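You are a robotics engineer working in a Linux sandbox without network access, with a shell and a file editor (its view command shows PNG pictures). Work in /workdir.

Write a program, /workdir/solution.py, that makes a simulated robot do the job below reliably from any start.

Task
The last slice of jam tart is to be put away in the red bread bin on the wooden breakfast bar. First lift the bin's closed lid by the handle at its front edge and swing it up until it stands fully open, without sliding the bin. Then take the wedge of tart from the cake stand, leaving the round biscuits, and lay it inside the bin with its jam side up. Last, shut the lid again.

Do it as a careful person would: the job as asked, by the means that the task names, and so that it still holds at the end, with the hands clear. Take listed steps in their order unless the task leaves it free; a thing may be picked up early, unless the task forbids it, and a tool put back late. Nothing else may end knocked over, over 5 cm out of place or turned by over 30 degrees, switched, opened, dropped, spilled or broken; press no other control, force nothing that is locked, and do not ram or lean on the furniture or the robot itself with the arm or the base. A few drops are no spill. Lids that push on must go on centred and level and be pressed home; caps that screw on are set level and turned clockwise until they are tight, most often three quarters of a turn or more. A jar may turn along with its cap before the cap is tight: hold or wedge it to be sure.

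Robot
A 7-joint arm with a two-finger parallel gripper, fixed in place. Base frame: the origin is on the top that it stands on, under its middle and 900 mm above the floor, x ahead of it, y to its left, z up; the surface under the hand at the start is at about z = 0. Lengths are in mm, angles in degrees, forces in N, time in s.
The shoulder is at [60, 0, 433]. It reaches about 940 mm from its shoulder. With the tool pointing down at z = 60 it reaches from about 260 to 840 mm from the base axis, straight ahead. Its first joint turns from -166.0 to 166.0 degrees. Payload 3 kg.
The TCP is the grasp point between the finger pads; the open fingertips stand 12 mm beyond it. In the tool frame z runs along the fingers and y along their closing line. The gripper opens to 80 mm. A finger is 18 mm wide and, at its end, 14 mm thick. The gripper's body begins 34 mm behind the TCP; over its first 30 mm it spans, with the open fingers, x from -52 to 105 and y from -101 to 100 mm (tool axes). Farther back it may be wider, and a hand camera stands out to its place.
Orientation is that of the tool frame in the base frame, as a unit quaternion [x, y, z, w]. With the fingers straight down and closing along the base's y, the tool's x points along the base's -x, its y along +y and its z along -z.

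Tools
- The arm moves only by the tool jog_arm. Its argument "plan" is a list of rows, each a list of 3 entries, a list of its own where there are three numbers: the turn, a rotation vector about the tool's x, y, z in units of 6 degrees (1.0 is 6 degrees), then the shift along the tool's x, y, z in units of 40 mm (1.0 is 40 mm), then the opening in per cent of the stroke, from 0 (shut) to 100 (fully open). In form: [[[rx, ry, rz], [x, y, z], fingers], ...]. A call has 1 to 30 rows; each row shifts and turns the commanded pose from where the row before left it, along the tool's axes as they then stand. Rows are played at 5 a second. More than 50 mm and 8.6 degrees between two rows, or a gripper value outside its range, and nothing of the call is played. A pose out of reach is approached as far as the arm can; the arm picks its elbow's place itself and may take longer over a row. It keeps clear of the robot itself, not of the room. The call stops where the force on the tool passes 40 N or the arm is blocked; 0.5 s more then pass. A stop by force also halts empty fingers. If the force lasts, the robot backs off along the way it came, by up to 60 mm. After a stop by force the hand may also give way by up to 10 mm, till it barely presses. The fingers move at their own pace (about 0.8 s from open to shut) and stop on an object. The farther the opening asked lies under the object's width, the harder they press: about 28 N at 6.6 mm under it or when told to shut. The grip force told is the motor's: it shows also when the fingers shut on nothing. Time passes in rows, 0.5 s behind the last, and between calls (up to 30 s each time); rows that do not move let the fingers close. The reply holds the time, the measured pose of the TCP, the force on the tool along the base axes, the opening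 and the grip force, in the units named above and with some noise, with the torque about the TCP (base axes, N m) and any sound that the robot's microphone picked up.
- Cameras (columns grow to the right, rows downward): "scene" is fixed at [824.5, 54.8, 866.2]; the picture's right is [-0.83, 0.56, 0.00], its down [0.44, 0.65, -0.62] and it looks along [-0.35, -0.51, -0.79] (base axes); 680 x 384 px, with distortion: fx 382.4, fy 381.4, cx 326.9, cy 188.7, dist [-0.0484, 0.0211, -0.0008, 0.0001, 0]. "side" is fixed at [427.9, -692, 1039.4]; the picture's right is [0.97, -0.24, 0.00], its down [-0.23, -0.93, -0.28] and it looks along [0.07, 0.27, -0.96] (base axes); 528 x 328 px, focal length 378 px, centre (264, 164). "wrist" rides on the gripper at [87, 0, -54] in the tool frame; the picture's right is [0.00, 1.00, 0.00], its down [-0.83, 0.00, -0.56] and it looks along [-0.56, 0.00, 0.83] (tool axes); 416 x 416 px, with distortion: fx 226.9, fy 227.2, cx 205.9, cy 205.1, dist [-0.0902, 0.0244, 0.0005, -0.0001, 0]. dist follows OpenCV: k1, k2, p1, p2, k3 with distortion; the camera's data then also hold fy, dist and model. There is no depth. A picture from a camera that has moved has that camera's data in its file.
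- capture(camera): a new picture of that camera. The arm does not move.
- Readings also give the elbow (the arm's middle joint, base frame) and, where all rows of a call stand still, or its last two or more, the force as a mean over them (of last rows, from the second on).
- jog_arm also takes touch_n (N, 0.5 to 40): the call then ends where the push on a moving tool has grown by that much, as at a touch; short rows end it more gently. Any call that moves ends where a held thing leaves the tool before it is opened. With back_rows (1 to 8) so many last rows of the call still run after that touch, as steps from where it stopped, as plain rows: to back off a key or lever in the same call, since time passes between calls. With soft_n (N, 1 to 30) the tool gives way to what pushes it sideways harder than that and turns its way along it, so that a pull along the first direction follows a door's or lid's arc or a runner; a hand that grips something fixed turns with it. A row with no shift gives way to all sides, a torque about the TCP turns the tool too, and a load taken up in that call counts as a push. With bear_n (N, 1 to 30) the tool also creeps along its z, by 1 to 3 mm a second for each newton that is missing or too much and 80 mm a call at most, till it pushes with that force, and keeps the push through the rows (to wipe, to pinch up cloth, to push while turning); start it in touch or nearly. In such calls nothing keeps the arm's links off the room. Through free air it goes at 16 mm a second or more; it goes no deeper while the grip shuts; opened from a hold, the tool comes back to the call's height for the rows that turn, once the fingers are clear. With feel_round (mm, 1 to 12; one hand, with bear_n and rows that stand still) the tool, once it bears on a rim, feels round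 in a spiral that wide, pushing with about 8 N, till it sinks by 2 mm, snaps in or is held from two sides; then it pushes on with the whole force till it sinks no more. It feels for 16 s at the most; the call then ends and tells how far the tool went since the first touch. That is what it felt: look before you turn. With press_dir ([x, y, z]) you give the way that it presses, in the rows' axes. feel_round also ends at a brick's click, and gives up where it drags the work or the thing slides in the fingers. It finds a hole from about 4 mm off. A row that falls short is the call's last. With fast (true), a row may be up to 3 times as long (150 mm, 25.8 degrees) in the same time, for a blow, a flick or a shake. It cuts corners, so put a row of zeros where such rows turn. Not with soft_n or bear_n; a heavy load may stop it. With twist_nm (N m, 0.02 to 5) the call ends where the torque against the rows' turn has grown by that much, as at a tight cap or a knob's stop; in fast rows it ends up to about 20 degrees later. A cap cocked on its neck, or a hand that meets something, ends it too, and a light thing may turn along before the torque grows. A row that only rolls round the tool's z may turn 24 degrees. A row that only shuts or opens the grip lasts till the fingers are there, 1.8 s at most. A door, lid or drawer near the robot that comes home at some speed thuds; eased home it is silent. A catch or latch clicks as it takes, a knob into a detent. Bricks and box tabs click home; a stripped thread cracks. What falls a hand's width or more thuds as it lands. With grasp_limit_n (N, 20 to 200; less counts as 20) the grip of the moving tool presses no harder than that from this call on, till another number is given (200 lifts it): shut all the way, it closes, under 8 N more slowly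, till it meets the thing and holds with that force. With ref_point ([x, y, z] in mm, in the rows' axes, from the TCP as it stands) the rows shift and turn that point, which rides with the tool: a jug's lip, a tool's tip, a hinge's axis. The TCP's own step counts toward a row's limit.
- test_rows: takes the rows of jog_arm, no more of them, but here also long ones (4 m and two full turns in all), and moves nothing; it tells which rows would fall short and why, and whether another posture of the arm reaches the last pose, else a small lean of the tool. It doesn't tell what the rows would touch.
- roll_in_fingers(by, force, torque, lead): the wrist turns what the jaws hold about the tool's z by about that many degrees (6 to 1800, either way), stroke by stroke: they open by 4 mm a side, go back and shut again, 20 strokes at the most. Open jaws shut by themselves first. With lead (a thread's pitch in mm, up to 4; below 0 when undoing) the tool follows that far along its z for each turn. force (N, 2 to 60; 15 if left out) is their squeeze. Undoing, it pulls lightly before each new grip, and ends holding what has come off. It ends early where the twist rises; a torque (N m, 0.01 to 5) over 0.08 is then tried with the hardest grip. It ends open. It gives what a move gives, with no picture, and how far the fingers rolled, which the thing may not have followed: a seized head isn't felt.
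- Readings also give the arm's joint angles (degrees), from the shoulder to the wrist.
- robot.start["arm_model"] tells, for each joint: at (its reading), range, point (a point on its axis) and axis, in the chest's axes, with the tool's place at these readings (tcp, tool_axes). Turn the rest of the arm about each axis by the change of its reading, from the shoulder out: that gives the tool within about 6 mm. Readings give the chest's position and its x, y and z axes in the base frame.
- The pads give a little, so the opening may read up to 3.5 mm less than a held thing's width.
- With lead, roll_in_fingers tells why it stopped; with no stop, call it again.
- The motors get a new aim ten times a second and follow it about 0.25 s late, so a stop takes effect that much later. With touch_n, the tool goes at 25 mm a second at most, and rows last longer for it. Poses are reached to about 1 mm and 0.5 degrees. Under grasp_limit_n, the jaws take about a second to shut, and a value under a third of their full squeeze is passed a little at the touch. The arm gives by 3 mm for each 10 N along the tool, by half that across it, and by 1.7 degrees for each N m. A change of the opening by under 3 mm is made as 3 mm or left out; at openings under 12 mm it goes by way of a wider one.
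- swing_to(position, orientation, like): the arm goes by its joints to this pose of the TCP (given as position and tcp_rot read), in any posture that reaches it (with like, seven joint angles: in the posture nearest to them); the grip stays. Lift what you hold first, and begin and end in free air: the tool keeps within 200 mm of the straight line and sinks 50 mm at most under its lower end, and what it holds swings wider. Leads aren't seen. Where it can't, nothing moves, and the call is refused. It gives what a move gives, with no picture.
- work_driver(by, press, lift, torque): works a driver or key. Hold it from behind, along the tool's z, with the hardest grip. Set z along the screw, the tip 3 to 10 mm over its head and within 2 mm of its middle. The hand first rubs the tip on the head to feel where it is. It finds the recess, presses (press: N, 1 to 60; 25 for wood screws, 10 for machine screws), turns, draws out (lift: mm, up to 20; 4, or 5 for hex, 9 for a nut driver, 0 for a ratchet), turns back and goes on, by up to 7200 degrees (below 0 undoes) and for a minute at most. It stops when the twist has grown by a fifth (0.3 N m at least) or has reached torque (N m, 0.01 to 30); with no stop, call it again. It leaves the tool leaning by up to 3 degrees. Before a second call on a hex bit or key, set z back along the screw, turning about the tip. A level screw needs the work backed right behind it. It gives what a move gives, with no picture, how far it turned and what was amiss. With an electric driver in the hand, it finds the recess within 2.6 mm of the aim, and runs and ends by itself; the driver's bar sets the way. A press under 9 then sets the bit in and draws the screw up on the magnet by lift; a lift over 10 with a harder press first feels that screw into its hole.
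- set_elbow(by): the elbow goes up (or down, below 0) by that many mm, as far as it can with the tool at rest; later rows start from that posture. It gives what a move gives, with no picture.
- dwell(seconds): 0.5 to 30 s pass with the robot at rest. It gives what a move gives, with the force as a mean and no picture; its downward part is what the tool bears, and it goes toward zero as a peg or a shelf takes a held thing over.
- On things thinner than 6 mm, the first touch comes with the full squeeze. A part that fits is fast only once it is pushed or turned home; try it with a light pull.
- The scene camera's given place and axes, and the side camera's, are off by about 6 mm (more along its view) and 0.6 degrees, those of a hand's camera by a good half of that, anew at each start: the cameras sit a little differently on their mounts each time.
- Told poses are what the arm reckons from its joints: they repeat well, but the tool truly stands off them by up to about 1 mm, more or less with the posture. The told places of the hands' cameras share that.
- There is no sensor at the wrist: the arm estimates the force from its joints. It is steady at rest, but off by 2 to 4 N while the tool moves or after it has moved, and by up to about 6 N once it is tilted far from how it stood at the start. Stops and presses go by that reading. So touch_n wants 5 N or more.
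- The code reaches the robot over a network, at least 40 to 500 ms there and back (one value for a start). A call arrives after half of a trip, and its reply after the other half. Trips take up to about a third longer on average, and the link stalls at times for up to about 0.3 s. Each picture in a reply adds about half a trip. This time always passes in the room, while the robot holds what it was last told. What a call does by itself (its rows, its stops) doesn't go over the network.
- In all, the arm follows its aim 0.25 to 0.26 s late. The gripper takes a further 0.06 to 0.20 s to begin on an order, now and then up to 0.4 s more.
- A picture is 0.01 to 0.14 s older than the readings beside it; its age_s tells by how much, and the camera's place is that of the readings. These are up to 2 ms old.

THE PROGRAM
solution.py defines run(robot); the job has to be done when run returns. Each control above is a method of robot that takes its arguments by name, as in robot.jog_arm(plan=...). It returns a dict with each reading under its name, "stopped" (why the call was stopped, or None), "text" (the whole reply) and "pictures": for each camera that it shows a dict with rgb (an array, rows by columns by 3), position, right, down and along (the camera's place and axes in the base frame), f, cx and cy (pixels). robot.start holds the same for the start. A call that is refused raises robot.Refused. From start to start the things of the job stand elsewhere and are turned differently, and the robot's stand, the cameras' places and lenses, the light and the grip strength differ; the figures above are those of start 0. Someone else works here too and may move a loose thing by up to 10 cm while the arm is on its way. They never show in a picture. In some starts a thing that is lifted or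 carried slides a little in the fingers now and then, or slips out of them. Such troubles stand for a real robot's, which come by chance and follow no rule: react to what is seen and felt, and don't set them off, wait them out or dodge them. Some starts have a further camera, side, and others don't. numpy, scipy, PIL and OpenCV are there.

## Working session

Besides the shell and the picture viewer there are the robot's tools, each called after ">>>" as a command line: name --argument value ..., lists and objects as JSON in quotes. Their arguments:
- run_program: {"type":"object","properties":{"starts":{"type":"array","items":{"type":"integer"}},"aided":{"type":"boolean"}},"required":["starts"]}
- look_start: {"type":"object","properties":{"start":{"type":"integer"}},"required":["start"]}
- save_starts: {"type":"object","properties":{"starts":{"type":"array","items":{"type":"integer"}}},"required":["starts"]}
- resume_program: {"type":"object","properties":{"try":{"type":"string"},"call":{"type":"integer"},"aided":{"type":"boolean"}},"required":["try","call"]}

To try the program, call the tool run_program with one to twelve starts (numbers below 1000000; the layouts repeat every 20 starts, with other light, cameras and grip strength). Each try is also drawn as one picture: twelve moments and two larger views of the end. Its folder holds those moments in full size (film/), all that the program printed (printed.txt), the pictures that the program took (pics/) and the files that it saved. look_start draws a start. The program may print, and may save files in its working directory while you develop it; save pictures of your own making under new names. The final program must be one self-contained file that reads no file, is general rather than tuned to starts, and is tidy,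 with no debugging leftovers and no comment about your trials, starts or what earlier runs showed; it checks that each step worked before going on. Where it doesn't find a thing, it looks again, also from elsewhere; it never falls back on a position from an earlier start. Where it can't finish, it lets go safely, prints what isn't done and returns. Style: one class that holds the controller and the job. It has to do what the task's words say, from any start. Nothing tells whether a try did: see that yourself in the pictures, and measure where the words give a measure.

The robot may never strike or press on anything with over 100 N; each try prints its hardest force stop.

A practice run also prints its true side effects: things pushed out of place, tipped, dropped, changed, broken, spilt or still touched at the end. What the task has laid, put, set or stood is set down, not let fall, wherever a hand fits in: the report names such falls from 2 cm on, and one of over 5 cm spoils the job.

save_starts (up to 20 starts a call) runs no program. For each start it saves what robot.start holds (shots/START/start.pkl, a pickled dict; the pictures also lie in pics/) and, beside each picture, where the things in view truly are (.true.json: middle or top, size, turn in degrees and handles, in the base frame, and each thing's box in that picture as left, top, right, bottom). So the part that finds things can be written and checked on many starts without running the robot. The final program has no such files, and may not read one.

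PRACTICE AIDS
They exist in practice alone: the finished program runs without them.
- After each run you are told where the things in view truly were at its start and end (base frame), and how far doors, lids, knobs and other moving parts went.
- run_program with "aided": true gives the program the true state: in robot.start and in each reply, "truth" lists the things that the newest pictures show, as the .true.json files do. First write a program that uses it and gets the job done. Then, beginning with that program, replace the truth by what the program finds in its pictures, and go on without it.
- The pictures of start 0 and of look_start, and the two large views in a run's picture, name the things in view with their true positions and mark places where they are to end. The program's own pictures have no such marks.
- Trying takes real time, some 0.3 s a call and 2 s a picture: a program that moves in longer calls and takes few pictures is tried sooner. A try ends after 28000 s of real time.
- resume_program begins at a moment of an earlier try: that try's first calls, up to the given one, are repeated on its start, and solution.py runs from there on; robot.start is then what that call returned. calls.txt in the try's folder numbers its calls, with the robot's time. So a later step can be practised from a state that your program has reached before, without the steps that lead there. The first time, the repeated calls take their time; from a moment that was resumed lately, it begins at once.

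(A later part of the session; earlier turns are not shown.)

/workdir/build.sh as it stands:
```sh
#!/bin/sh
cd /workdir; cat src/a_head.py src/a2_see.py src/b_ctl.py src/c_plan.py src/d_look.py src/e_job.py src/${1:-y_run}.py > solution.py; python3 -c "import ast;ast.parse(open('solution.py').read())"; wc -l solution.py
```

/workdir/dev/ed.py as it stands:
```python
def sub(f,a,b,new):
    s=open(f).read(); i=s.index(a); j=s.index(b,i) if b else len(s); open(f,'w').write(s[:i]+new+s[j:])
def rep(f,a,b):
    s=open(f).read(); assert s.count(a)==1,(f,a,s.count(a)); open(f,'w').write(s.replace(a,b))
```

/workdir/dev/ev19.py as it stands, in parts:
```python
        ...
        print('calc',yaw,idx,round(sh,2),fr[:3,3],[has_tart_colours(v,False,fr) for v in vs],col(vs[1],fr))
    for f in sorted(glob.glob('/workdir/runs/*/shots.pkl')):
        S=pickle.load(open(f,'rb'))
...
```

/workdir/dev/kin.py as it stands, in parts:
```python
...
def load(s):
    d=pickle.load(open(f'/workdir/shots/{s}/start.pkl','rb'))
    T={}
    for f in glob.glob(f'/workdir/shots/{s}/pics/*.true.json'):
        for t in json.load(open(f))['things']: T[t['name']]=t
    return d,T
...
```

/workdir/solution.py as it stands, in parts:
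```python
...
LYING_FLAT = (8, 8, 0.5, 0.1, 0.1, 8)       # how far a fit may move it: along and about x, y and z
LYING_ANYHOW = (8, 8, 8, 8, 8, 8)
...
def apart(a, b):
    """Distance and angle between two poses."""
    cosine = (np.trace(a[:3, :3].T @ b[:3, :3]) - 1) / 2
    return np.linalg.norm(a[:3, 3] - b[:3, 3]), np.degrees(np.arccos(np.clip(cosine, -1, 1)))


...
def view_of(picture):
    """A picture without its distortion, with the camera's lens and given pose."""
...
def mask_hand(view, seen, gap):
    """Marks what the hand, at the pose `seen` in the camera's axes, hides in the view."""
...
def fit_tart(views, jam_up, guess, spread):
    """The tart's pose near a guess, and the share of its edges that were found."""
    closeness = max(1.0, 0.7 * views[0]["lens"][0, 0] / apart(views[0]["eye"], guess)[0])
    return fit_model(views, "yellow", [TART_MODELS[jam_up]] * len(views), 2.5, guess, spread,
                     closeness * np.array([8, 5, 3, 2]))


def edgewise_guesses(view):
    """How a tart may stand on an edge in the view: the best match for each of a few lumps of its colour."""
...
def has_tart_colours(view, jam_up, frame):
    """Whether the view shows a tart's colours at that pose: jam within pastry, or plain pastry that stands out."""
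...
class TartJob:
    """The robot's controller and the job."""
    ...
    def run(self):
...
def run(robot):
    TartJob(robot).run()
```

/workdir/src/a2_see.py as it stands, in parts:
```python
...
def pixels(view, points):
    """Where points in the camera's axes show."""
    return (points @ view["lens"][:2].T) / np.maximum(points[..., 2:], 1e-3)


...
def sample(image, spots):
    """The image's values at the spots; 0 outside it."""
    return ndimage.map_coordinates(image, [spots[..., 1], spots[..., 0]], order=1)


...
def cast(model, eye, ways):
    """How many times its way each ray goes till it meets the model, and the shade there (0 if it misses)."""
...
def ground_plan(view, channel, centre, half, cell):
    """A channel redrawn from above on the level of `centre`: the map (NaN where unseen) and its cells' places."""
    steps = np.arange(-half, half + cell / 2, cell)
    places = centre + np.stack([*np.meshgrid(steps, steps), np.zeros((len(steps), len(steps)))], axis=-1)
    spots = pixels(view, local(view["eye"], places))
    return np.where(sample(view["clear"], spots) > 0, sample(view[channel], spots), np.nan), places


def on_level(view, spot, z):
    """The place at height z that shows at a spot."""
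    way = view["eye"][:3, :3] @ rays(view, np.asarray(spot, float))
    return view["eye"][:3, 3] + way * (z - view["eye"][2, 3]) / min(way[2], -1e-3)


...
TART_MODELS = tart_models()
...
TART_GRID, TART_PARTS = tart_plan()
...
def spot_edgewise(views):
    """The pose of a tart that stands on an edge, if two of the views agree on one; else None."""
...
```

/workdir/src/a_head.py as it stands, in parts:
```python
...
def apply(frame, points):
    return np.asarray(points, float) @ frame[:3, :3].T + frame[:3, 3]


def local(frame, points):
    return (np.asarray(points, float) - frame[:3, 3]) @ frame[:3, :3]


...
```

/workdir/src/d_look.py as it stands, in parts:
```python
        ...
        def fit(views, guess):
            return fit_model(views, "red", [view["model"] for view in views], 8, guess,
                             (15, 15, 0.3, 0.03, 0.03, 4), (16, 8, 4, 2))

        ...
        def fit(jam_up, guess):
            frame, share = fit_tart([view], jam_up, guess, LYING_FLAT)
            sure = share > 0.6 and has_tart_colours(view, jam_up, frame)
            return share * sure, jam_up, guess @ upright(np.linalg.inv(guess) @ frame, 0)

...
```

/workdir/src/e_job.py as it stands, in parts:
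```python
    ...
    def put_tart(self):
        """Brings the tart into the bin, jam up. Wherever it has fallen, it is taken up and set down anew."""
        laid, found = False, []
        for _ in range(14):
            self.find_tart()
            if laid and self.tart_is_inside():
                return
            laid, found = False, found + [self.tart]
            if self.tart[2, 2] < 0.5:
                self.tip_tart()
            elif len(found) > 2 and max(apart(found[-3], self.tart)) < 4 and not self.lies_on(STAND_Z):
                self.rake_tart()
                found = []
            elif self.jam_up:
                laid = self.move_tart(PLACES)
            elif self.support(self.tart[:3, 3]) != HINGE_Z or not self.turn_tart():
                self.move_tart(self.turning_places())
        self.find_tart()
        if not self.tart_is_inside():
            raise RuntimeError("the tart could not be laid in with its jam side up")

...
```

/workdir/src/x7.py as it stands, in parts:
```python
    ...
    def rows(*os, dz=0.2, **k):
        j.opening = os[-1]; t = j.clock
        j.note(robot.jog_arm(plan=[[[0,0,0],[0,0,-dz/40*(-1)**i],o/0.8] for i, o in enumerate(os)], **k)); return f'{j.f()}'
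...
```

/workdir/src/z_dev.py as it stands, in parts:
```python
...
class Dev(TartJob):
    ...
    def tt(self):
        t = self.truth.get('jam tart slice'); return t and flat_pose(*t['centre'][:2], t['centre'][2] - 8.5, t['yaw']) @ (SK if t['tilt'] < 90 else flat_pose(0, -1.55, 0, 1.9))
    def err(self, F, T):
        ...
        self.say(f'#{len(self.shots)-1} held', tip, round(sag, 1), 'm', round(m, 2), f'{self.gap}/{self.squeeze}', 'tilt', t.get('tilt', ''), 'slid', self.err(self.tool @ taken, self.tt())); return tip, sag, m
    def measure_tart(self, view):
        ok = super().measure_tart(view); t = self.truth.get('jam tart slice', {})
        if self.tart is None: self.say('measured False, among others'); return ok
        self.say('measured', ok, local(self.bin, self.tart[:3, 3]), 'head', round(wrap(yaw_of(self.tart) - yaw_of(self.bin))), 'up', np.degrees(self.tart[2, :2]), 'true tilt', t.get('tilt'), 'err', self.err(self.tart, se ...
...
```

View /tmp/v1.png

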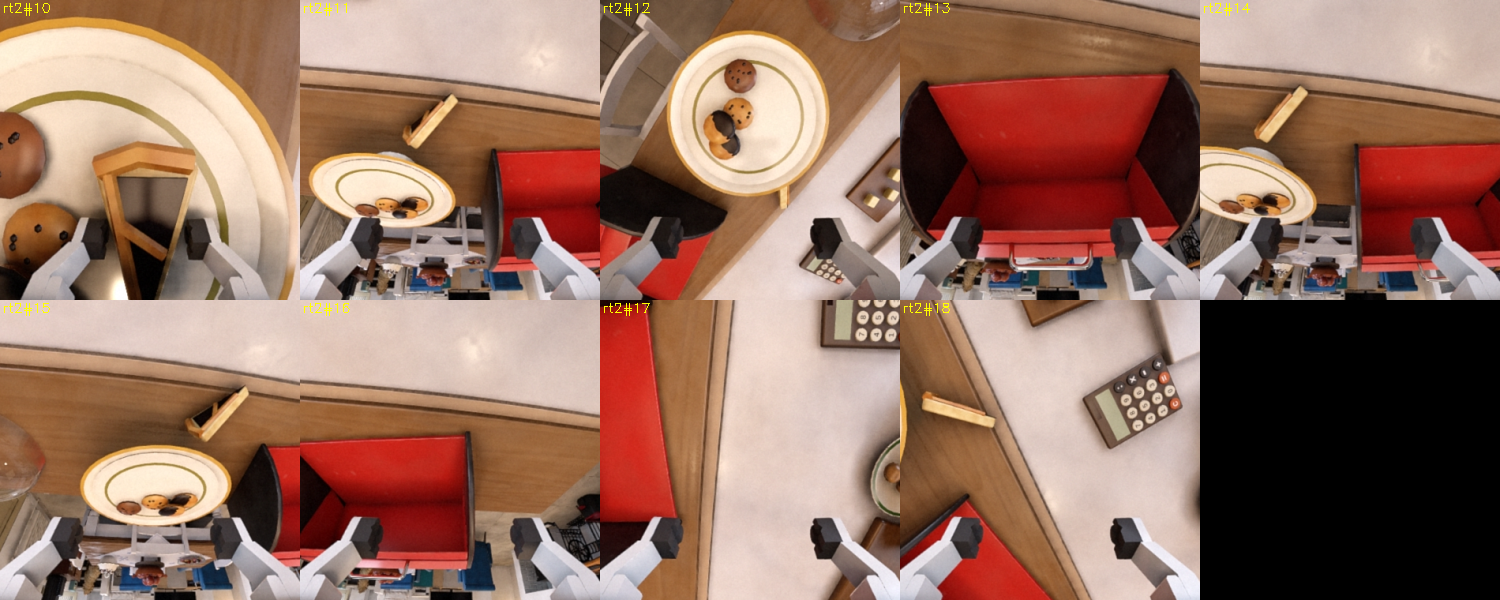

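View /tmp/v.png

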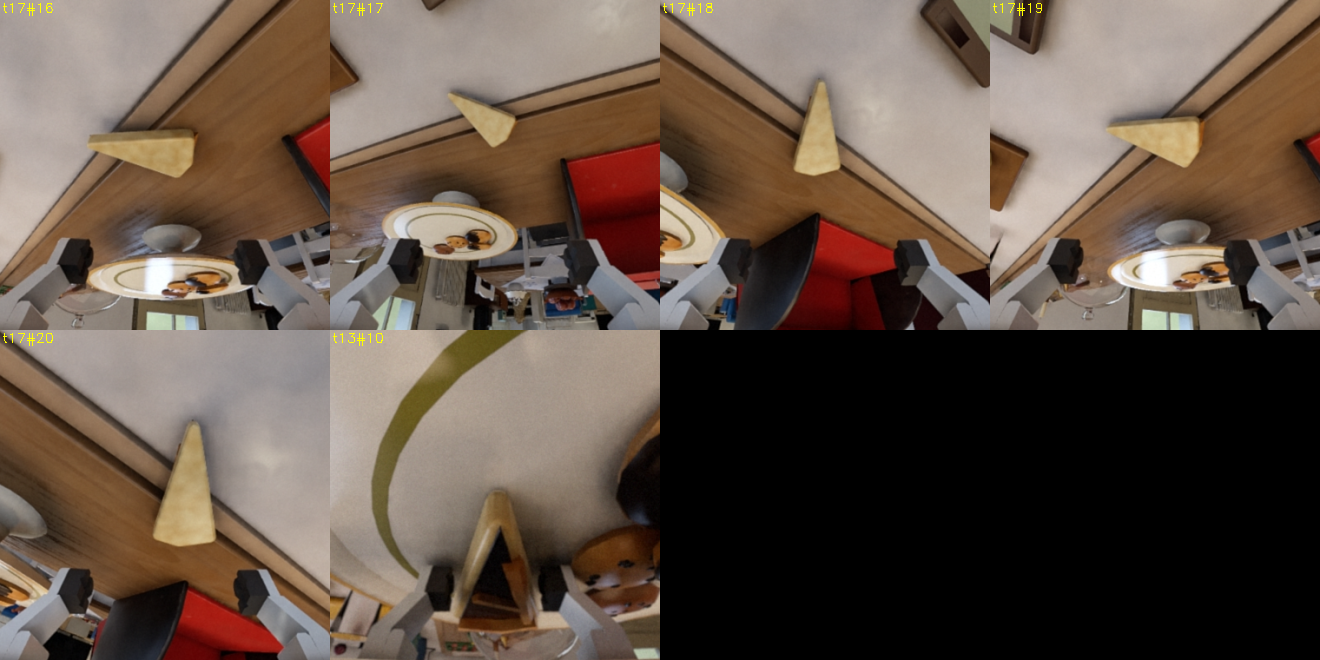

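```bash
cd /workdir && cat src/a2_see.py
```

```text
# ---------------------------------------------------------------- pictures

def view_of(picture):
    """A picture without its distortion, with the camera's lens and given pose."""
    lens = np.array([[picture["f"], 0, picture["cx"]], [0, picture.get("fy", picture["f"]), picture["cy"]], [0, 0, 1]])
    rgb = cv2.undistort(np.asarray(picture["rgb"], np.float32), lens, np.array(picture.get("dist", [0] * 5), float))
    axes = Rotation.from_matrix(np.array([picture[name] for name in ("right", "down", "along")]).T).as_matrix()
    red, green, blue = np.moveaxis(cv2.GaussianBlur(rgb, (0, 0), 0.6), -1, 0)
    redness, yellowness = (red - 2 * green + blue) / (red + 60), np.minimum(green, red) - blue
    tint = yellowness / (green + 40)
    return dict(lens=lens, eye=pose(picture["position"], axes), clear=np.ones(red.shape, np.uint8),
                light=(red + green + blue) / 765, red=redness, yellow=yellowness / 100, tint=tint,
                pastry=np.clip(tint - redness / 2, 0, 0.25))


def pixels(view, points):
    """Where points in the camera's axes show."""
    return (points @ view["lens"][:2].T) / np.maximum(points[..., 2:], 1e-3)


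def rays(view, spots):
    return np.concatenate([spots, np.ones_like(spots[..., :1])], axis=-1) @ np.linalg.inv(view["lens"]).T


def sample(image, spots):
    """The image's values at the spots; 0 outside it."""
    return ndimage.map_coordinates(image, [spots[..., 1], spots[..., 0]], order=1)


def nudge(six):
    """A pose from a shift and a rotation vector in degrees."""
    return pose(six[:3], Rotation.from_rotvec(six[3:], degrees=True).as_matrix())


def along_edges(edges, spacing):
    """Points along straight edges, short of their ends, and the edges' directions there."""
    starts, ends = edges[:, 0], edges[:, 1]
    lengths = np.linalg.norm(ends - starts, axis=1)
    counts = np.ceil(lengths / spacing).astype(int)
    which = np.repeat(np.arange(len(starts)), counts)
    shares = (np.concatenate([np.arange(count) for count in counts]) + 0.5) / counts[which]
    return starts[which] + shares[:, None] * (ends - starts)[which], ((ends - starts) / lengths[:, None])[which]


def across(view, seen, points, directions):
    """Where edge points of a thing at the pose `seen` show, and the unit steps to the edges' left."""
    spots = pixels(view, apply(seen, points))
    ahead = pixels(view, apply(seen, points + 0.1 * directions)) - spots
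    return spots, ahead[:, ::-1] * (1, -1) / (np.linalg.norm(ahead, axis=1, keepdims=True) + 1e-12)


def find_edges(image, spots, normals, reach):
    """Looks along each normal for the image's steepest rise. Returns how far off and how steep it is."""
    steps = np.arange(-reach - 1, reach + 1.01, 0.5)
    lines = spots[:, None] + steps[:, None] * normals[:, None]
    aside = normals[:, None, ::-1] * (1, -1)
    profile = np.mean([sample(image, lines + shift * aside) for shift in (-1, 0, 1)], axis=0)
    rise = (profile[:, 4:] - profile[:, :-4]) / 2
    peaks = rise[:, 1:-1] * (rise[:, 1:-1] >= np.maximum(rise[:, :-2], rise[:, 2:]))
    best = np.argmax(peaks * (1 - 0.4 * (steps[3:-3] / reach) ** 2), axis=1)
    before, peak, after = np.take_along_axis(rise, best[:, None] + (0, 1, 2), axis=1).T
    refined = np.clip(0.25 * (after - before) / np.maximum(2 * peak - before - after, 1e-6), -0.25, 0.25)
    return steps[3:-3][best] + refined, peaks[np.arange(len(best)), best]


def fit_edges(views, channel, edges, seen, spread, reaches):
    """Fits a thing's edges to the views. `seen(values, view)` is its pose in the camera's axes, and
    `edges(view, pose)` gives its edge points and directions, with the channel higher on their left.
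    The values start from 0 and are expected within `spread`.
    Returns the values and the share of the edge points that were found where they then lie."""
    values, share = np.zeros(len(spread)), 0.0
    for reach in reaches:
        found = []
        for view in views:
            points, directions = edges(view, seen(values, view))
            spots, normals = across(view, seen(values, view), points, directions)
            off, steep = find_edges(view[channel], spots, normals, reach)
            found.append((view, points, normals, spots + off[:, None] * normals, steep))

        def misses(trial):
            return np.concatenate([((pixels(view, apply(seen(trial, view), points)) - spots) * normals).sum(-1)
                                   for view, points, normals, spots, _ in found])

        steep = np.concatenate([entry[-1] for entry in found])
        if len(steep) < 20:
            return values, 0.0
        trust = np.clip(steep / FAINT_EDGE - 0.5, 0, 1)
        slopes = np.stack([misses(values + step) - misses(values) for step in 0.01 * np.diag(spread)], 1) / 0.01
        for width in np.geomspace(reach, max(reach / 5, 0.6), 5):
            miss = misses(values)
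            weighted = slopes.T * trust / (1 + (miss / width) ** 2) ** 2
            values = values - spread * np.linalg.solve(weighted @ slopes + np.eye(len(spread)),
                                                       weighted @ miss + values / spread)
        share = np.mean((np.abs(misses(values)) < 0.6 * reach) & (steep > FAINT_EDGE))
    return values, share


# ---------------------------------------------------------------- models made of convex solids

def solid(points, shade):
    """A convex solid that shows with `shade` (1 or 0) in the channel that its thing is fitted in."""
    points = np.asarray(points, float)
    hull = ConvexHull(points)
    own, other = np.repeat(hull.equations, 3, axis=0), hull.equations[hull.neighbors.ravel()]
    ends = hull.simplices[:, [[1, 2], [0, 2], [0, 1]]].reshape(-1, 2)
    return dict(planes=np.unique(hull.equations.round(6), axis=0), edges=points[ends], own=own, other=other,
                shade=shade)


def prism(profile, axis, low, high, shade):
    return solid([np.insert(np.array(point, float), axis, level) for point in profile for level in (low, high)], shade)


def cast(model, eye, ways):
    """How many times its way each ray goes till it meets the model, and the shade there (0 if it misses)."""
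    nearest, shade = np.full(len(ways), np.inf), np.zeros(len(ways))
    for part in model:
        rate = ways @ part["planes"][:, :3].T
        reach = -(part["planes"] @ np.append(eye, 1)) / np.where(rate == 0, 1e-9, rate)
        enter, leave = np.where(rate < 0, reach, 0).max(axis=1), np.where(rate < 0, np.inf, reach).min(axis=1)
        hit = (enter < leave) & (enter < nearest)
        nearest[hit], shade[hit] = enter[hit], part["shade"]
    return nearest, shade


def shades(model, view, seen, spots):
    return cast(model, local(seen, (0, 0, 0)), rays(view, spots) @ seen[:3, :3])[1]


def outline(model, spacing, view, seen):
    """Points on the model's edges where its shade changes in the view, with the higher shade to their left."""
    eye = local(seen, (0, 0, 0))
    edges = np.vstack([part["edges"][(part["own"] @ np.append(eye, 1) > 0) & (part["other"] @ np.append(eye, 1) <= 0)]
                       for part in model])
    points, directions = along_edges(edges, spacing)
    spots, normals = across(view, seen, points, directions)
    keep = (sample(view["clear"], spots) > 0) & (cast(model, eye, points - eye)[0] > 0.99)
    points, directions, spots, normals = points[keep], directions[keep], spots[keep], normals[keep]
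    near, far = [shades(model, view, seen, spots + gap * normals) - shades(model, view, seen, spots - gap * normals)
                 for gap in (0.1, 1.5)]
    keep = (near != 0) & (near == far)
    return points[keep], (directions * near[:, None])[keep]


def fit_model(views, channel, models, spacing, guess, spread, reaches):
    """The pose near the guess at which the model for each view fits best, and the share of its edges found."""
    model_in = {id(view): model for view, model in zip(views, models)}
    values, share = fit_edges(views, channel, lambda view, seen: outline(model_in[id(view)], spacing, view, seen),
                              lambda values, view: np.linalg.inv(view["eye"]) @ guess @ nudge(values),
                              np.array(spread, float), reaches)
    return guess @ nudge(values), share


def ground_plan(view, channel, centre, half, cell):
    """A channel redrawn from above on the level of `centre`: the map (NaN where unseen) and its cells' places."""
    steps = np.arange(-half, half + cell / 2, cell)
    places = centre + np.stack([*np.meshgrid(steps, steps), np.zeros((len(steps), len(steps)))], axis=-1)
    spots = pixels(view, local(view["eye"], places))
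    return np.where(sample(view["clear"], spots) > 0, sample(view[channel], spots), np.nan), places


def on_level(view, spot, z):
    """The place at height z that shows at a spot."""
    way = view["eye"][:3, :3] @ rays(view, np.asarray(spot, float))
    return view["eye"][:3, 3] + way * (z - view["eye"][2, 3]) / min(way[2], -1e-3)


# ---------------------------------------------------------------- the hand in its own camera

def pad_edges(gap):
    """Points and directions on the borders of both dark pads, in the tool frame."""
    edges = PAD_EDGES + (0, gap / 2, 0)
    return along_edges(np.vstack([edges, edges[:, ::-1] * (1, -1, 1)]), 1.2)


def mask_hand(view, seen, gap):
    """Marks what the hand, at the pose `seen` in the camera's axes, hides in the view."""
    for part, side in itertools.product(FINGER_PARTS, (1, -1)):
        corners = pixels(view, apply(seen, (part + (0, gap / 2, 0)) * (1, side, 1)))
        cv2.fillConvexPoly(view["clear"], cv2.convexHull(corners.round().astype(np.int32)), 0)
    view["clear"][int(pixels(view, apply(seen, PALM_EDGE))[1]):] = 0
    view["clear"] = cv2.erode(view["clear"], np.ones((5, 5)), borderValue=0)


# ---------------------------------------------------------------- finding the bin

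def arc(radius, first, last, count):
    angles = np.radians(np.linspace(first, last, count))
    return list(zip(radius * np.cos(angles), HINGE_Z + radius * np.sin(angles)))


def bin_model(lid):
    """The bin's red sheets and black side walls. The shiny handle only hides what is behind it."""
    back, top = BIN_BACK + 0.6, HINGE_Z + BIN_RADIUS
    wall = arc(BIN_RADIUS, 0, 90, 13) + [(BIN_BACK, top), (BIN_BACK, BAR_Z), (BIN_RADIUS, BAR_Z)]
    sheets = [itertools.product((back, LID_RADIUS - 2), (BAR_Z + 1, HINGE_Z)),
              itertools.product((back, back + 4), (HINGE_Z, top - 2.3)),
              itertools.product((back, 0), (top - 5, top - 2.3)),
              arc(LID_RADIUS, lid - 1.5, 90, 3 + int((90 - lid) / 7)) + arc(LID_RADIUS - 3, lid - 1.5, 90, 2)]
    middle = HANDLE_ANGLE + lid
    handle = arc(LID_RADIUS, middle - 2.5, middle + 2.5, 2) + arc(HANDLE_RADIUS + 7, middle - 2, middle + 2, 2)
    return ([prism(wall, 1, side * BIN_INNER_HALF, side * BIN_HALF, 0) for side in (1, -1)]
            + [prism(sheet, 1, -BIN_INNER_HALF, BIN_INNER_HALF, 1) for sheet in sheets]
            + [prism(handle, 1, -HANDLE_HALF - 3, HANDLE_HALF + 3, np.nan)])


def upright(frame, z):
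    return flat_pose(frame[0, 3], frame[1, 3], z, yaw_of(frame))


def red_patches(view):
    """The red patches of about the bin's size within the arm's reach, each as a mask and a place."""
    for darkest in (0.22, 0.1):
        red = ((view["red"] > 0.25) & (view["light"] > darkest)).astype(np.uint8)
        _, labels, stats, middles = cv2.connectedComponentsWithStats(
            cv2.morphologyEx(red, cv2.MORPH_CLOSE, np.ones((5, 5))))
        for label in 1 + np.argsort(-stats[1:, cv2.CC_STAT_AREA])[:3]:
            middle = on_level(view, middles[label], 140.0)
            size = np.sqrt(stats[label, cv2.CC_STAT_AREA]) * local(view["eye"], middle)[2] / view["lens"][0, 0]
            if 150 < size < 500 and np.hypot(*middle[:2]) < 1200:
                yield (labels == label).astype(np.float32), middle


def spot_bin(view, lid):
    """Looks anywhere in a view for the bin, with its front to the robot. Returns (share of edges found, pose)."""
    model, best = bin_model(lid), (0.0, None)
    for mask, middle in red_patches(view):
        patch = dict(view, red=cv2.GaussianBlur(mask, (0, 0), 1.5))
        for yaw in np.degrees(np.arctan2(-middle[1], -middle[0])) + np.arange(-60, 61, 20):
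            guess = flat_pose(*middle[:2], 0, yaw) @ pose((-60, 0, 0))
            guess, _ = fit_model([patch], "red", [model], 20, guess, (80, 80, 0.1, 0.01, 0.01, 20), (40, 30, 20, 10))
            guess, share = fit_model([view], "red", [model], 12, guess, (20, 20, 4, 0.3, 0.3, 5), (6, 4, 2))
            if share > best[0] and local(guess, (0, 0, 0))[0] > BIN_RADIUS:
                best = (share, upright(guess, 0))
        if best[0] > 0.9:
            break
    return best


def lid_angle(view, frame, expected):
    """The lid's angle, from where its handle and lettering break the red; None if they don't show."""
    angles = np.arange(-3, LID_OPEN + 3.1, 0.5)

    def dip(radius, angle, clear_of, along):
        turns = np.radians(angles[:, None] + angle + clear_of * np.array([-1, -0.4, -0.2, 0, 0.2, 0.4, 1]))[..., None]
        points = np.broadcast_arrays(radius * np.cos(turns), along, HINGE_Z + radius * np.sin(turns))
        spots = pixels(view, local(view["eye"], apply(frame, np.stack(points, axis=-1))))
        red, clear = sample(view["red"], spots), sample(view["clear"], spots).min(axis=1)
        return np.clip(((np.minimum(red[:, 0], red[:, -1]) - red[:, 1:-1].mean(axis=1)) * clear).mean(axis=1), 0, None)

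    def mark(radius, angle, clear_of, half):
        beside = np.outer((1, -1), np.linspace(half + 20, half + 45, 10)).ravel()
        return dip(radius, angle, clear_of, np.linspace(-half, half, 40)) - dip(radius, angle, clear_of, beside)

    score = (mark(HANDLE_RADIUS, HANDLE_ANGLE, 3.0, 42)
             + mark(LID_RADIUS, LETTERS_ANGLE, 6.0, 29) * (angles + LETTERS_ANGLE < 85))
    score[np.abs(angles - expected) < 5] *= 1.5
    return float(np.clip(angles[score.argmax()], 0, LID_OPEN)) if score.max() > 0.12 else None


# ---------------------------------------------------------------- finding the stand and the tart

def spot_stand(view, centre, half):
    """Looks around `centre` for the white plate with a green and a gold ring.
    Returns (share of the rings found, its middle)."""
    cell = 3.0
    colour, places = ground_plan(view, "tint", np.array([*centre[:2], STAND_Z]), half + STAND_RADIUS, cell)
    margin, score = int(STAND_RADIUS / cell), 0.0
    size = len(colour) - 2 * margin
    for angle in np.radians(np.arange(0, 360, 10)):
        offsets = np.outer([GREEN_RING - 9, GREEN_RING, GREEN_RING + 9, GOLD_RING - 12, GOLD_RING],
                           (np.sin(angle), np.cos(angle)))
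        inner, green, outer, brim, gold = [colour[row:row + size, column:column + size]
                                           for row, column in margin + np.round(offsets / cell).astype(int)]
        rings = np.minimum((green - np.maximum(inner, outer)) / 0.05, (gold - np.maximum(brim, outer)) / 0.1)
        score = score + np.clip(np.nan_to_num(rings), 0, 1) / 36
    row, column = np.unravel_index(score.argmax(), score.shape)
    return score[row, column], places[margin + row, margin + column]


def tart_models():
    """The slice by whether its jam is up: its base, jam, lattice and crust, or else its base and crust."""
    def base(levels):
        return np.array([(x, y, z) for inset, z in (*levels, (0, 13.6), (1.5, 15.3))
                         for x, y in ((inset - 52.4, 3.2 - inset / 2), (44.3 - inset, 28.9 - inset),
                                      (54.2 - inset, 3.9),
                                      (44.3 - inset, inset - 28.9), (inset - 52.4, inset / 2 - 3.2))])

    def rod(a, b, profile):
        side = np.cross(np.append(np.subtract(b, a), 0), UP)
        return np.array([np.append(end, z) + sign * width / 2 * side / np.linalg.norm(side)
                         for end in (a, b) for width, z in profile for sign in (1, -1)])

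    def crust(top):
        profile = ((8, 10), (14.6, 15.7), top)
        return [rod((44.9, -23.7), (49.3, 4.6), profile), rod((49.3, 3), (41.5, 25.4), profile)]

    strip = ((6.7, TART_TOP), (7.1, 17.5), (4.5, 19.8))
    lattice = [rod((-34.3, 5), (39.1, 19.5), strip), rod((-4.3, -9.3), (11.4, 13.1), strip)]
    jam = prism([(-52.8, 0.4), (37, 21.3), (38.5, -22.3)], 2, 15.3, TART_TOP, 0)
    return {True: [jam] + [solid(part, 1) for part in (base([(0, 0)]), *lattice, *crust((7.3, 21.6)))],
            False: [solid(part * (1, -1, -1) + TART_THICK * UP, 1)
                    for part in (base([(1.3, 0), (0, 1.6)]), *crust((13, TART_THICK)))]}


TART_MODELS = tart_models()


def tart_plan():
    """A grid on the tart's top, and which of its points lie on pastry, on jam and just outside the slice."""
    steps = np.arange(-68, 68.1, TART_CELL)
    grid = np.stack([*np.meshgrid(steps, steps), np.full((len(steps), len(steps)), TART_TOP)], axis=-1)
    reach, shade = [image.reshape(grid.shape[:2])
                    for image in cast(TART_MODELS[True], 1e4 * UP, grid.reshape(-1, 3) - 1e4 * UP)]
    body = np.isfinite(reach)
    return grid, [shade == 1, body & (shade == 0), ndimage.binary_dilation(body, iterations=4) & ~body]


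TART_GRID, TART_PARTS = tart_plan()


def tart_guesses(view, z):
    """The likeliest ways for a tart to lie at about height z in the view, each as (jam up, pose)."""
    colour, places = ground_plan(view, "yellow", on_level(view, view["lens"][:2, 2], z + TART_TOP), 300, TART_CELL)
    if not np.isfinite(colour).any():
        return []
    colour = np.nan_to_num(colour, nan=np.nanmedian(colour)).astype(np.float32)
    yaws, guesses = np.arange(0, 360, 7.5), []
    for jam_up, weights in ((True, (1, -0.7, -0.3)), (False, (0.6, 0.4, -1))):
        pattern = sum(weight * part / part.sum() for weight, part in zip(weights, TART_PARTS)).astype(np.float32)
        scores = np.stack([cv2.filter2D(colour, -1, ndimage.rotate(pattern, -yaw, reshape=False, order=1))
                           for yaw in yaws])
        peaks = np.argwhere(scores == ndimage.maximum_filter(scores, (5, 9, 9), mode=("wrap", "nearest", "nearest")))
        peaks = peaks[np.argsort(-scores[tuple(peaks.T)])[:3]]
        guesses += [(jam_up, flat_pose(*places[row, column, :2], z, yaws[k])) for k, row, column in peaks]
    return guesses


def fit_tart(views, jam_up, guess, spread):
    """The tart's pose near a guess, and the share of its edges that were found."""
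    closeness = max(1.0, 0.7 * views[0]["lens"][0, 0] / apart(views[0]["eye"], guess)[0])
    return fit_model(views, "yellow", [TART_MODELS[jam_up]] * len(views), 2.5, guess, spread,
                     closeness * np.array([8, 5, 3, 2]))


def edgewise_guesses(view):
    """How a tart may stand on an edge in the view: the best match for each of a few lumps of its colour."""
    colour, places = ground_plan(view, "pastry", on_level(view, view["lens"][:2, 2] * (1, 0.6), 40), 420, 3.0)
    colour = np.float32(np.nan_to_num(colour, nan=np.median(view["pastry"])))
    lumps = (cv2.GaussianBlur(colour, (0, 0), 4) - cv2.GaussianBlur(colour, (0, 0), 12))[45:-45, 45:-45]
    peaks = np.argwhere(lumps == ndimage.maximum_filter(lumps, 25))
    for row, column in peaks[np.argsort(-lumps[tuple(peaks.T)])[:4]]:
        window, cells = colour[row:row + 91, column:column + 91], places[row + 15:row + 76, column + 15:column + 76]
        finds = []
        for (bearing, height), yaw in itertools.product(TART_EDGES, range(0, 360, 15)):
            axes = turn(UP, yaw) @ turn((0, 1, 0), 90) @ turn(UP, -bearing)
            frame = pose((*(cells[30, 30] - axes @ (BALANCE, 0, 8))[:2], HINGE_Z / 2 + height), axes)
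            eye = local(frame, view["eye"][:3, 3])
            ways = local(frame, cells).reshape(-1, 3) - eye
            reach, shade = np.float32(cast(TART_MODELS[True], eye, ways)).reshape(2, 61, 61)
            near = np.float32(ndimage.binary_dilation(np.isfinite(reach), iterations=4))
            scores = cv2.matchTemplate(window, shade, cv2.TM_CCOEFF_NORMED, mask=near)
            _, score, _, spot = cv2.minMaxLoc(np.where(scores <= 1, scores, 0))
            finds.append((score, shifted(frame, 3.0 * np.array([*spot, 15]) - 45)))
        score, frame = max(finds, key=lambda find: find[0])
        if score > 0.6:
            yield frame


def spot_edgewise(views):
    """The pose of a tart that stands on an edge, if two of the views agree on one; else None."""
    finds = [(view, guess) for view in views for guess in edgewise_guesses(view)]
    fits = [fit_tart([one, other], True, guess, LYING_ANYHOW)
            for (one, guess), (other, second) in itertools.permutations(finds, 2)
            if one is not other and max(apart(guess, second)) < 45]
    frame, share = max(fits, key=lambda fit: fit[1], default=(None, 0.0))
    return frame if share > 0.7 else None


def has_tart_colours(view, jam_up, frame):
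    """Whether the view shows a tart's colours at that pose: jam within pastry, or plain pastry that stands out."""
    spots = pixels(view, local(view["eye"], apply(frame, TART_GRID)))
    colour, clear = sample(view["yellow"], spots), sample(view["clear"], spots) > 0
    eye = local(frame, view["eye"][:3, 3])
    if min(clear[part].mean() for part in TART_PARTS) < 0.5 or np.linalg.norm(eye) > 520:
        return False
    pastry, jam = [np.median(colour[part & clear]) for part in TART_PARTS[:2]]
    if jam_up:
        return pastry > 0.1 and jam < min(0.7 * pastry, pastry - 0.08)
    beside = np.isinf(cast(TART_MODELS[jam_up], eye, TART_GRID.reshape(-1, 3) - eye)[0]).reshape(clear.shape)
    around = colour[TART_PARTS[2] & clear & beside] < 0.8 * pastry
    return pastry > 0.15 and jam > 0.8 * pastry and around.sum() > 0.9 * len(around)


def tart_matches(view, jam_up, frames):
    """How well the view agrees (up to 1) with a tart at each of these poses, which lie close together."""
    spots = 5.0 * np.argwhere(view["clear"][::5, ::5])[:, ::-1]
    ways = rays(view, spots) @ view["eye"][:3, :3].T
    reach, shade = np.stack([cast(TART_MODELS[jam_up], local(frame, view["eye"][:3, 3]), ways @ frame[:3, :3])
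                             for frame in frames], axis=1)
    near = np.isfinite(reach).any(axis=0)
    rows = np.vstack([sample(view["pastry"], spots[near]), shade[:, near]])
    rows -= rows.mean(axis=1, keepdims=True)
    rows /= np.linalg.norm(rows, axis=1, keepdims=True) + 1e-9
    return rows[1:] @ rows[0]
```

```bash
cd /workdir && cat dev/edge.py | head -40; cat > dev/vw.py <<'EOF'
import pickle,sys,glob,time
exec(open('/workdir/solution.py').read().split("def run(robot)")[0])
np.set_printoptions(precision=2,suppress=True,linewidth=180)
def shots(run): return pickle.load(open(f'/workdir/runs/{run}/shots.pkl','rb'))
def vw(s):
    v=view_of(s['pic']); v['hand']=v['eye']@np.linalg.inv(s['camera']); v['eye']=v['eye']@s['mount']; mask_hand(v,np.linalg.inv(s['camera']@s['mount']),s['gap']); return v
def job(s):
    j=TartJob.__new__(TartJob); j.bin,j.stand,j.tart,j.jam_up,j.lid=s['bin'],s['stand'],s['tart'],s['jam_up'],s['lid']; return j
EOF
cat > /tmp/a.py <<'EOF'
exec(open('/workdir/dev/vw.py').read())
S=shots('083_start2'); print(S[13]['truth']['jam tart slice'])
V=[vw(s) for s in S[12:]]
F=[]
for i,v in enumerate(V):
    for g in edgewise_guesses(v):
        print(i+12,g[:3,3],g[:3,0],g[:3,2]); F.append((v,g))
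for (a,g),(b,h) in itertools.permutations(F,2):
    if a is not b and max(apart(g,h))<45:
        f,sh=fit_tart([a,b],True,g,LYING_ANYHOW); print('  ',f[:3,3],f[:3,2],round(sh,2))
S=shots('083_start17')
for i in (21,22,27):
    s=S[i]; v=vw(s); f,sh=fit_tart([v],False,s['tart'],LYING_FLAT); print(i,sh,has_tart_colours(v,False,f))
EOF
python3 /tmp/a.py 2>&1 | cut -c1-170 | head -70
```

```text
import sys; sys.path.insert(0,'dev')
from lib import *
np.set_printoptions(precision=0,suppress=True)
out=[]
for d in sorted(glob.glob('runs/019_*')+glob.glob('runs/020_*')):
    S=pickle.load(open(d+'/shots.pkl','rb'))
    s=[s for s in S if s['by']=='study_bin'][0]; B=S[-1]['bin']
    st=[x for x in S if x['by']=='reach_tart'][0]['stand']
    print(d[5:],'stand',local(B,st)[:2],end='; ')
    v=view_of(s['pic']); eye=v['eye']@s['mount']; im=bgr(s['pic'])
    X,Y=np.meshgrid(np.arange(150,400,1.0),np.arange(-120,120,2.0))
    P=apply(B,np.stack([X,Y,0*X+20],-1)); q=pixels(v,local(eye,P)).astype(np.float32)
    o=cv2.remap(im,q[...,0],q[...,1],cv2.INTER_LINEAR)
    for x in (200,250,300,350): o[:6,x-150]=(0,255,0)
    cv2.putText(o,d[5:]+' %d'%local(B,eye[:3,3])[0],(60,110),0,0.45,(255,0,0),1); out.append(o)
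while len(out)%4: out.append(out[0]*0)
cv2.imwrite('/tmp/v.png',np.vstack([np.hstack(out[i:i+4]) for i in range(0,len(out),4)]))
{'name': 'jam tart slice', 'centre': [400.0, 609.0, 36.0], 'size': [108.0, 57.0, 17.0], 'yaw': 40.0, 'tilt': 90, 'foot_top_z': [-8.0, 79.0]}
12 [151.08 645.3   31.7 ] [-0.68 -0.68  0.26] [-0.71  0.71  0.  ]
12 [667.56 728.71  66.8 ] [ 0.1  -0.36 -0.93] [0.97 0.26 0.  ]
13 [390.9  618.36  66.8 ] [-0.26 -0.26 -0.93] [ 0.71 -0.71  0.  ]
15 [ 81.89 644.12  31.7 ] [-0.68 -0.68  0.26] [-0.71  0.71  0.  ]
16 [318.74 733.1   31.7 ] [0.48 0.84 0.26] [-0.87  0.5   0.  ]
16 [512.62 901.2   31.7 ] [-0.68 -0.68  0.26] [-0.71  0.71  0.  ]
17 [150.47 652.74  31.7 ] [ 0.84 -0.48  0.26] [0.5  0.87 0.  ]
18 [226.01 624.27  31.7 ] [-0.25  0.93  0.26] [0.97 0.26 0.  ]
18 [ -7.31 288.95  31.7 ] [-0.93  0.25  0.26] [-0.26 -0.97  0.  ]
18 [-35.02 630.25  66.8 ] [ 0.19  0.32 -0.93] [-0.87  0.5   0.  ]
19 [266.46 410.69  31.7 ] [ 0.97 -0.    0.26] [-0. -1.  0.]
20 [606.62 427.86  65.7 ] [ 0.29 -0.   -0.96] [-0. -1.  0.]
20 [524.21 380.96  66.8 ] [-0.26 -0.26 -0.93] [ 0.71 -0.71  0.  ]
21 [233.1  648.46  31.7 ] [-0.68 -0.68  0.26] [-0.71  0.71  0.  ]
21 [491.58 584.87  66.8 ] [ 0.1  -0.36 -0.93] [0.97 0.26 0.  ]
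21 [500.58 599.87  66.8 ] [ 0.1  -0.36 -0.93] [0.97 0.26 0.  ]
22 [409.26 599.13  31.7 ] [-0.84  0.48  0.26] [-0.5  -0.87  0.  ]
22 [314.03 808.61  31.7 ] [0.48 0.84 0.26] [-0.87  0.5   0.  ]
22 [317.86 714.68  31.7 ] [ 0.25 -0.93  0.26] [-0.97 -0.26  0.  ]
23 [192.62 633.79  66.8 ] [ 0.37  0.   -0.93] [0. 1. 0.]
23 [-20.71 633.79  65.7 ] [-0.29  0.   -0.96] [0. 1. 0.]
24 [163.44 646.94  31.7 ] [-0.68 -0.68  0.26] [-0.71  0.71  0.  ]
25 [327.7  693.56  31.7 ] [0.68 0.68 0.26] [-0.71  0.71  0.  ]
26 [ 65.67 645.48  31.7 ] [ 0.84 -0.48  0.26] [0.5  0.87 0.  ]
26 [-188.99  910.36   31.7 ] [ 0.68 -0.68  0.26] [0.71 0.71 0.  ]
27 [ 55.94 647.91  31.7 ] [-0.84 -0.48  0.26] [-0.5   0.87  0.  ]
27 [335.29 616.02  31.7 ] [-0.68  0.68  0.26] [0.71 0.71 0.  ]
27 [338.29 619.02  31.7 ] [-0.68  0.68  0.26] [0.71 0.71 0.  ]
28 [458.14 434.84  66.8 ] [-0.19 -0.32 -0.93] [ 0.87 -0.5   0.  ]
28 [490.1 405.4  31.7] [0.68 0.68 0.26] [ 0.71 -0.71  0.  ]
29 [362.19 675.79  31.7 ] [-0.25 -0.93  0.26] [-0.97  0.26  0.  ]
29 [636.43 666.2   31.7 ] [-0.68  0.68  0.26] [0.71 0.71 0.  ]
   [155.63 642.83  38.62] [-0.7   0.68 -0.23] 0.44
   [ 80.45 644.33  36.2 ] [-0.74  0.64 -0.2 ] 0.27
   [311.45 731.62  23.02] [-0.87  0.48 -0.05] 0.28
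   [168.55 641.46  41.28] [-0.69  0.66 -0.28] 0.44
   [320.96 707.2   25.58] [-0.68  0.73  0.07] 0.24
   [ 45.69 658.1   16.9 ] [-0.48  0.87 -0.11] 0.27
21 0.8083333333333333 True
22 0.7807017543859649 False
27 0.8547008547008547 False
```

```bash
cd /workdir && cat > /tmp/a.py <<'EOF'
exec(open('/workdir/dev/vw.py').read())
import os
for f in sorted(glob.glob('runs/*/shots.pkl')):
    try: S=pickle.load(open(f,'rb'))
    except Exception as e: continue
    k=[i for i,s in enumerate(S) if isinstance(s,dict) and s.get('by') in('find_tart','measure_tart') and 60<s.get('truth',{}).get('jam tart slice',{}).get('tilt',0)<120]
    if k: print(f.split('/')[1],k,S[k[0]]['truth']['jam tart slice']['centre'])
S=shots('083_start2'); rows=[]
for i in (12,19):
    v=vw(S[i]); g=lambda a,s: np.repeat(np.clip(a*s,0,255)[...,None],3,-1)
    rows.append(np.hstack([S[i]['pic']['rgb'][...,::-1],g(v['pastry'],1000),g(v['yellow'],250),g(v['light'],255)]))
cv2.imwrite('/tmp/v.png',cv2.resize(np.vstack(rows).astype(np.uint8),None,fx=.75,fy=.75))
EOF
python3 /tmp/a.py; grep -l "tip \[\|rake/tip" runs/*/log.txt | tr '\n' ' '
```

```text
036_start19 [12, 13, 14, 15, 16, 17, 18, 19, 20, 21, 22, 23] [294.0, -313.0, 84.0]
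041_start135 [13, 14, 15, 16, 17, 18, 19, 20, 21, 22, 23, 24] [423.0, 228.0, 51.0]
049_start163 [70, 71, 72, 73, 74, 75, 76, 77, 78, 79, 80, 81] [374.0, 582.0, 46.0]
050_start163 [0, 1, 2, 3, 4, 5, 6, 7, 8, 9, 10, 11, 12, 13, 14, 15, 16, 17, 18, 19, 20, 21, 22, 23, 24, 25, 26, 27, 28, 29, 30, 31, 32, 33, 34, 35, 36, 37, 38, 39, 40, 41, 42, 43] [374.0, 582.0, 46.0]
051_start135 [0, 1, 2, 3, 4, 5] [423.0, 228.0, 51.0]
052_start163 [0, 1, 2, 3, 4, 5, 6, 7, 8, 9, 10, 11] [374.0, 582.0, 46.0]
055_start163 [0, 1, 2, 3, 4, 5] [374.0, 582.0, 46.0]
083_start12 [12, 13, 14, 15, 16, 17, 18, 19, 20, 21, 22] [351.0, -481.0, 27.0]
083_start2 [12, 13, 14, 15, 16, 17, 18, 19, 20, 21, 22, 23, 24, 25, 26, 27, 28, 29] [400.0, 609.0, 36.0]
runs/050_start163/log.txt runs/051_start135/log.txt runs/052_start163/log.txt runs/054_start163/log.txt runs/055_start163/log.txt runs/083_start12/log.txt 
```

View /tmp/v.png

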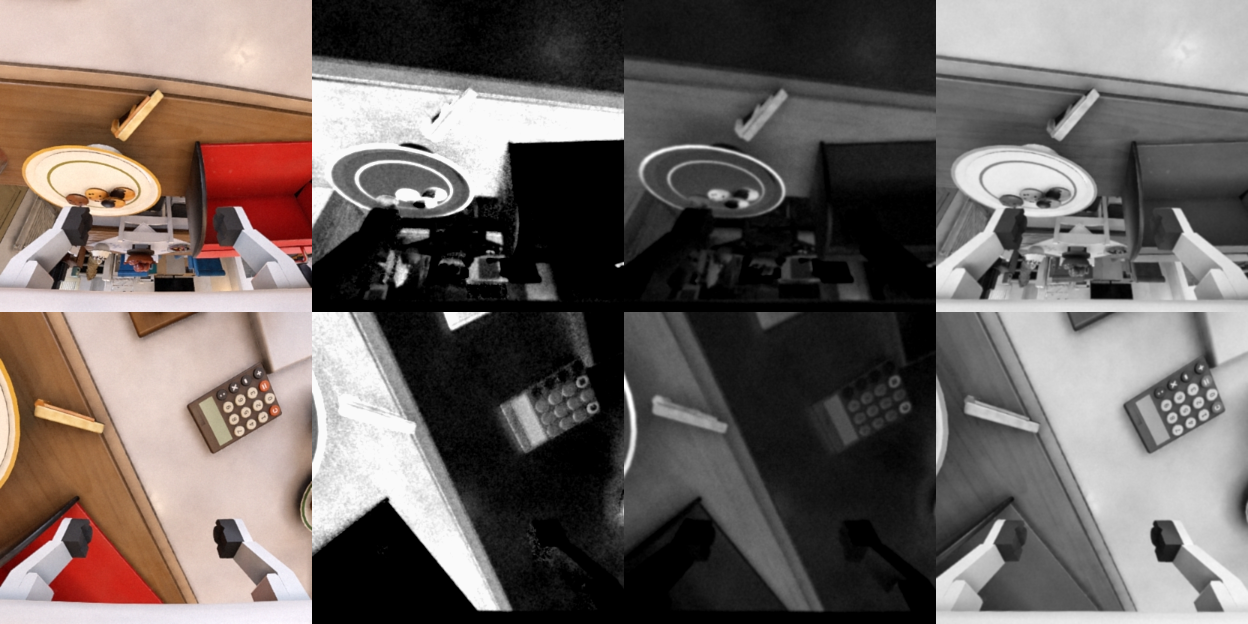

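```bash
cd /workdir && cat > dev/edge2.py <<'EOF'
exec(open('/workdir/dev/vw.py').read())
import multiprocessing as mp
def one(a):
    run,first=a; S=[s for s in shots(run)[first:] if s['by']=='find_tart'][:9]; c=np.array(S[0]['truth']['jam tart slice']['centre']); out=[]
    for name,ch in (('pastry',lambda v:v['pastry']),('yellow',lambda v:v['yellow']),('y*l',lambda v:v['yellow']*v['light']),('p*l',lambda v:v['pastry']*v['light'])):
        V=[vw(s) for s in S]
        for v in V: v['pastry']=ch(v)
        t0=time.process_time(); F=[(v,g) for v in V for g in edgewise_guesses(v)]
        fits=[fit_tart([a,b],True,g,LYING_ANYHOW) for (a,g),(b,h) in itertools.permutations(F,2) if a is not b and max(apart(g,h))<45]
        good=[sh for f,sh in fits if np.linalg.norm(apply(f,(0,0,8))-c)<12]; bad=[sh for f,sh in fits if np.linalg.norm(apply(f,(0,0,8))-c)>=12]
        out.append(f"{name}: near {sum(np.linalg.norm(g[:3,3]-c)<35 for v,g in F)}/{len(F)} good {len(good)} {max(good,default=0):.2f} bad {max(bad,default=0):.2f} {time.process_time()-t0:.0f}s")
    return run,len(S),out
with mp.Pool() as p:
    for r in p.map(one,[('036_start19',12),('041_start135',13),('049_start163',70),('050_start163',12),('083_start12',12),('083_start2',12),('083_start2',21)],chunksize=1): print(r[0],r[1],' | '.join(r[2]))
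EOF
OMP_NUM_THREADS=1 python3 dev/edge2.py
```

```text
036_start19 9 pastry: near 2/23 good 5 0.42 bad 0.44 20s | yellow: near 1/22 good 2 0.32 bad 0.40 21s | y*l: near 0/14 good 1 0.29 bad 0.41 20s | p*l: near 0/19 good 1 0.29 bad 0.45 20s
041_start135 9 pastry: near 5/16 good 9 0.92 bad 0.46 20s | yellow: near 2/12 good 0 0.00 bad 0.35 20s | y*l: near 1/9 good 0 0.00 bad 0.00 20s | p*l: near 1/10 good 0 0.00 bad 0.00 19s
049_start163 9 pastry: near 7/25 good 40 1.00 bad 0.48 20s | yellow: near 6/21 good 28 1.00 bad 0.54 20s | y*l: near 6/19 good 28 1.00 bad 0.46 21s | p*l: near 6/18 good 28 1.00 bad 0.46 21s
050_start163 9 pastry: near 7/20 good 26 0.97 bad 0.94 20s | yellow: near 4/15 good 10 0.97 bad 0.94 20s | y*l: near 5/13 good 18 0.97 bad 0.94 21s | p*l: near 5/14 good 18 0.97 bad 0.94 21s
083_start12 9 pastry: near 1/13 good 2 0.99 bad 0.00 21s | yellow: near 10/20 good 83 0.99 bad 0.41 22s | y*l: near 6/15 good 28 0.98 bad 0.00 19s | p*l: near 7/16 good 41 0.99 bad 0.41 19s
083_start2 9 pastry: near 1/13 good 0 0.00 bad 0.00 21s | yellow: near 4/13 good 6 0.99 bad 0.00 20s | y*l: near 6/10 good 20 0.99 bad 0.00 19s | p*l: near 6/16 good 20 0.99 bad 0.63 19s
083_start2 9 pastry: near 1/19 good 0 0.00 bad 0.00 20s | yellow: near 3/15 good 4 0.95 bad 0.00 21s | y*l: near 3/13 good 6 0.95 bad 0.00 22s | p*l: near 3/14 good 6 0.95 bad 0.00 20s
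```

```bash
cd /workdir && cat > /tmp/e.py <<'EOF'
import sys; sys.path.insert(0,'dev')
from ed import *
f='src/a2_see.py'
rep(f,'''def edgewise_guesses(view):
    """How a tart may stand on an edge in the view: the best match for each of a few lumps of its colour."""
    colour, places = ground_plan(view, "pastry", on_level(view, view["lens"][:2, 2] * (1, 0.6), 40), 420, 3.0)
    colour = np.float32(np.nan_to_num(colour, nan=np.median(view["pastry"])))
''','''def edgewise_guesses(view, channel):
    """How a tart may stand on an edge in the view: the best match for each of a few lumps in the channel."""
    colour, places = ground_plan(view, channel, on_level(view, view["lens"][:2, 2] * (1, 0.6), 40), 420, 3.0)
    colour = np.float32(np.nan_to_num(colour, nan=np.median(view[channel])))
''')
sub(f,'def spot_edgewise','def has_tart_colours','''def spot_edgewise(views):
    """The pose of a tart that stands on an edge, if two of the views agree on one; else None."""
    for channel in ("yellow", "pastry"):        # the first sets it off from the wood, the second from the red
        finds = [(view, guess) for view in views for guess in edgewise_guesses(view, channel)]
        fits = [fit_tart([one, other], True, guess, LYING_ANYHOW)
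                for (one, guess), (other, second) in itertools.permutations(finds, 2)
                if one is not other and max(apart(guess, second)) < 45]
        frame, share = max(fits, key=lambda fit: fit[1], default=(None, 0.0))
        if share > 0.7:
            return frame
    return None


''')
EOF
python3 /tmp/e.py; ./build.sh; cat > /tmp/a.py <<'EOF'
exec(open('/workdir/dev/vw.py').read())
def stats(view, jam_up, frame):
    spots = pixels(view, local(view["eye"], apply(frame, TART_GRID)))
    colour, clear = sample(view["yellow"], spots), sample(view["clear"], spots) > 0
    eye = local(frame, view["eye"][:3, 3])
    pastry, jam = [np.median(colour[part & clear]) for part in TART_PARTS[:2]]
    beside = np.isinf(cast(TART_MODELS[jam_up], eye, TART_GRID.reshape(-1, 3) - eye)[0]).reshape(clear.shape)
    around = colour[TART_PARTS[2] & clear & beside]
    return np.array([min(clear[part].mean() for part in TART_PARTS),pastry,jam/pastry,(around<.8*pastry).mean(),(around<.9*pastry).mean(),np.median(around)/pastry])
ims=[]
for f in sorted(glob.glob('runs/0[4-9]*/shots.pkl')):
    S=pickle.load(open(f,'rb')); n=0
    for i,s in enumerate(S):
        t=s.get('truth',{}).get('jam tart slice')
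        if s['by']=='reach_tart' and not s['jam_up']:
            v=vw(s); fr,sh=fit_tart([v],False,s['tart'],LYING_FLAT); ok=has_tart_colours(v,False,fr)
            if (not ok or sh<.6) and n<2: n+=1; print(f.split('/')[1],i,round(sh,2),ok,stats(v,False,fr)); ims.append(cv2.resize(s['pic']['rgb'][...,::-1],(260,260)))
ims=ims[::2][:5]; cv2.imwrite('/tmp/v.png',np.hstack(ims))
EOF
python3 /tmp/a.py
```

```text
1597 solution.py
040_start146 28 0.56 True [0.94 0.51 1.13 1.   1.   0.38]
040_start151 56 0.57 True [1.   0.51 1.04 1.   1.   0.38]
083_start17 22 0.78 False [0.92 0.44 1.05 0.8  1.   0.42]
083_start17 27 0.85 False [0.94 0.47 1.05 0.78 1.   0.42]
```

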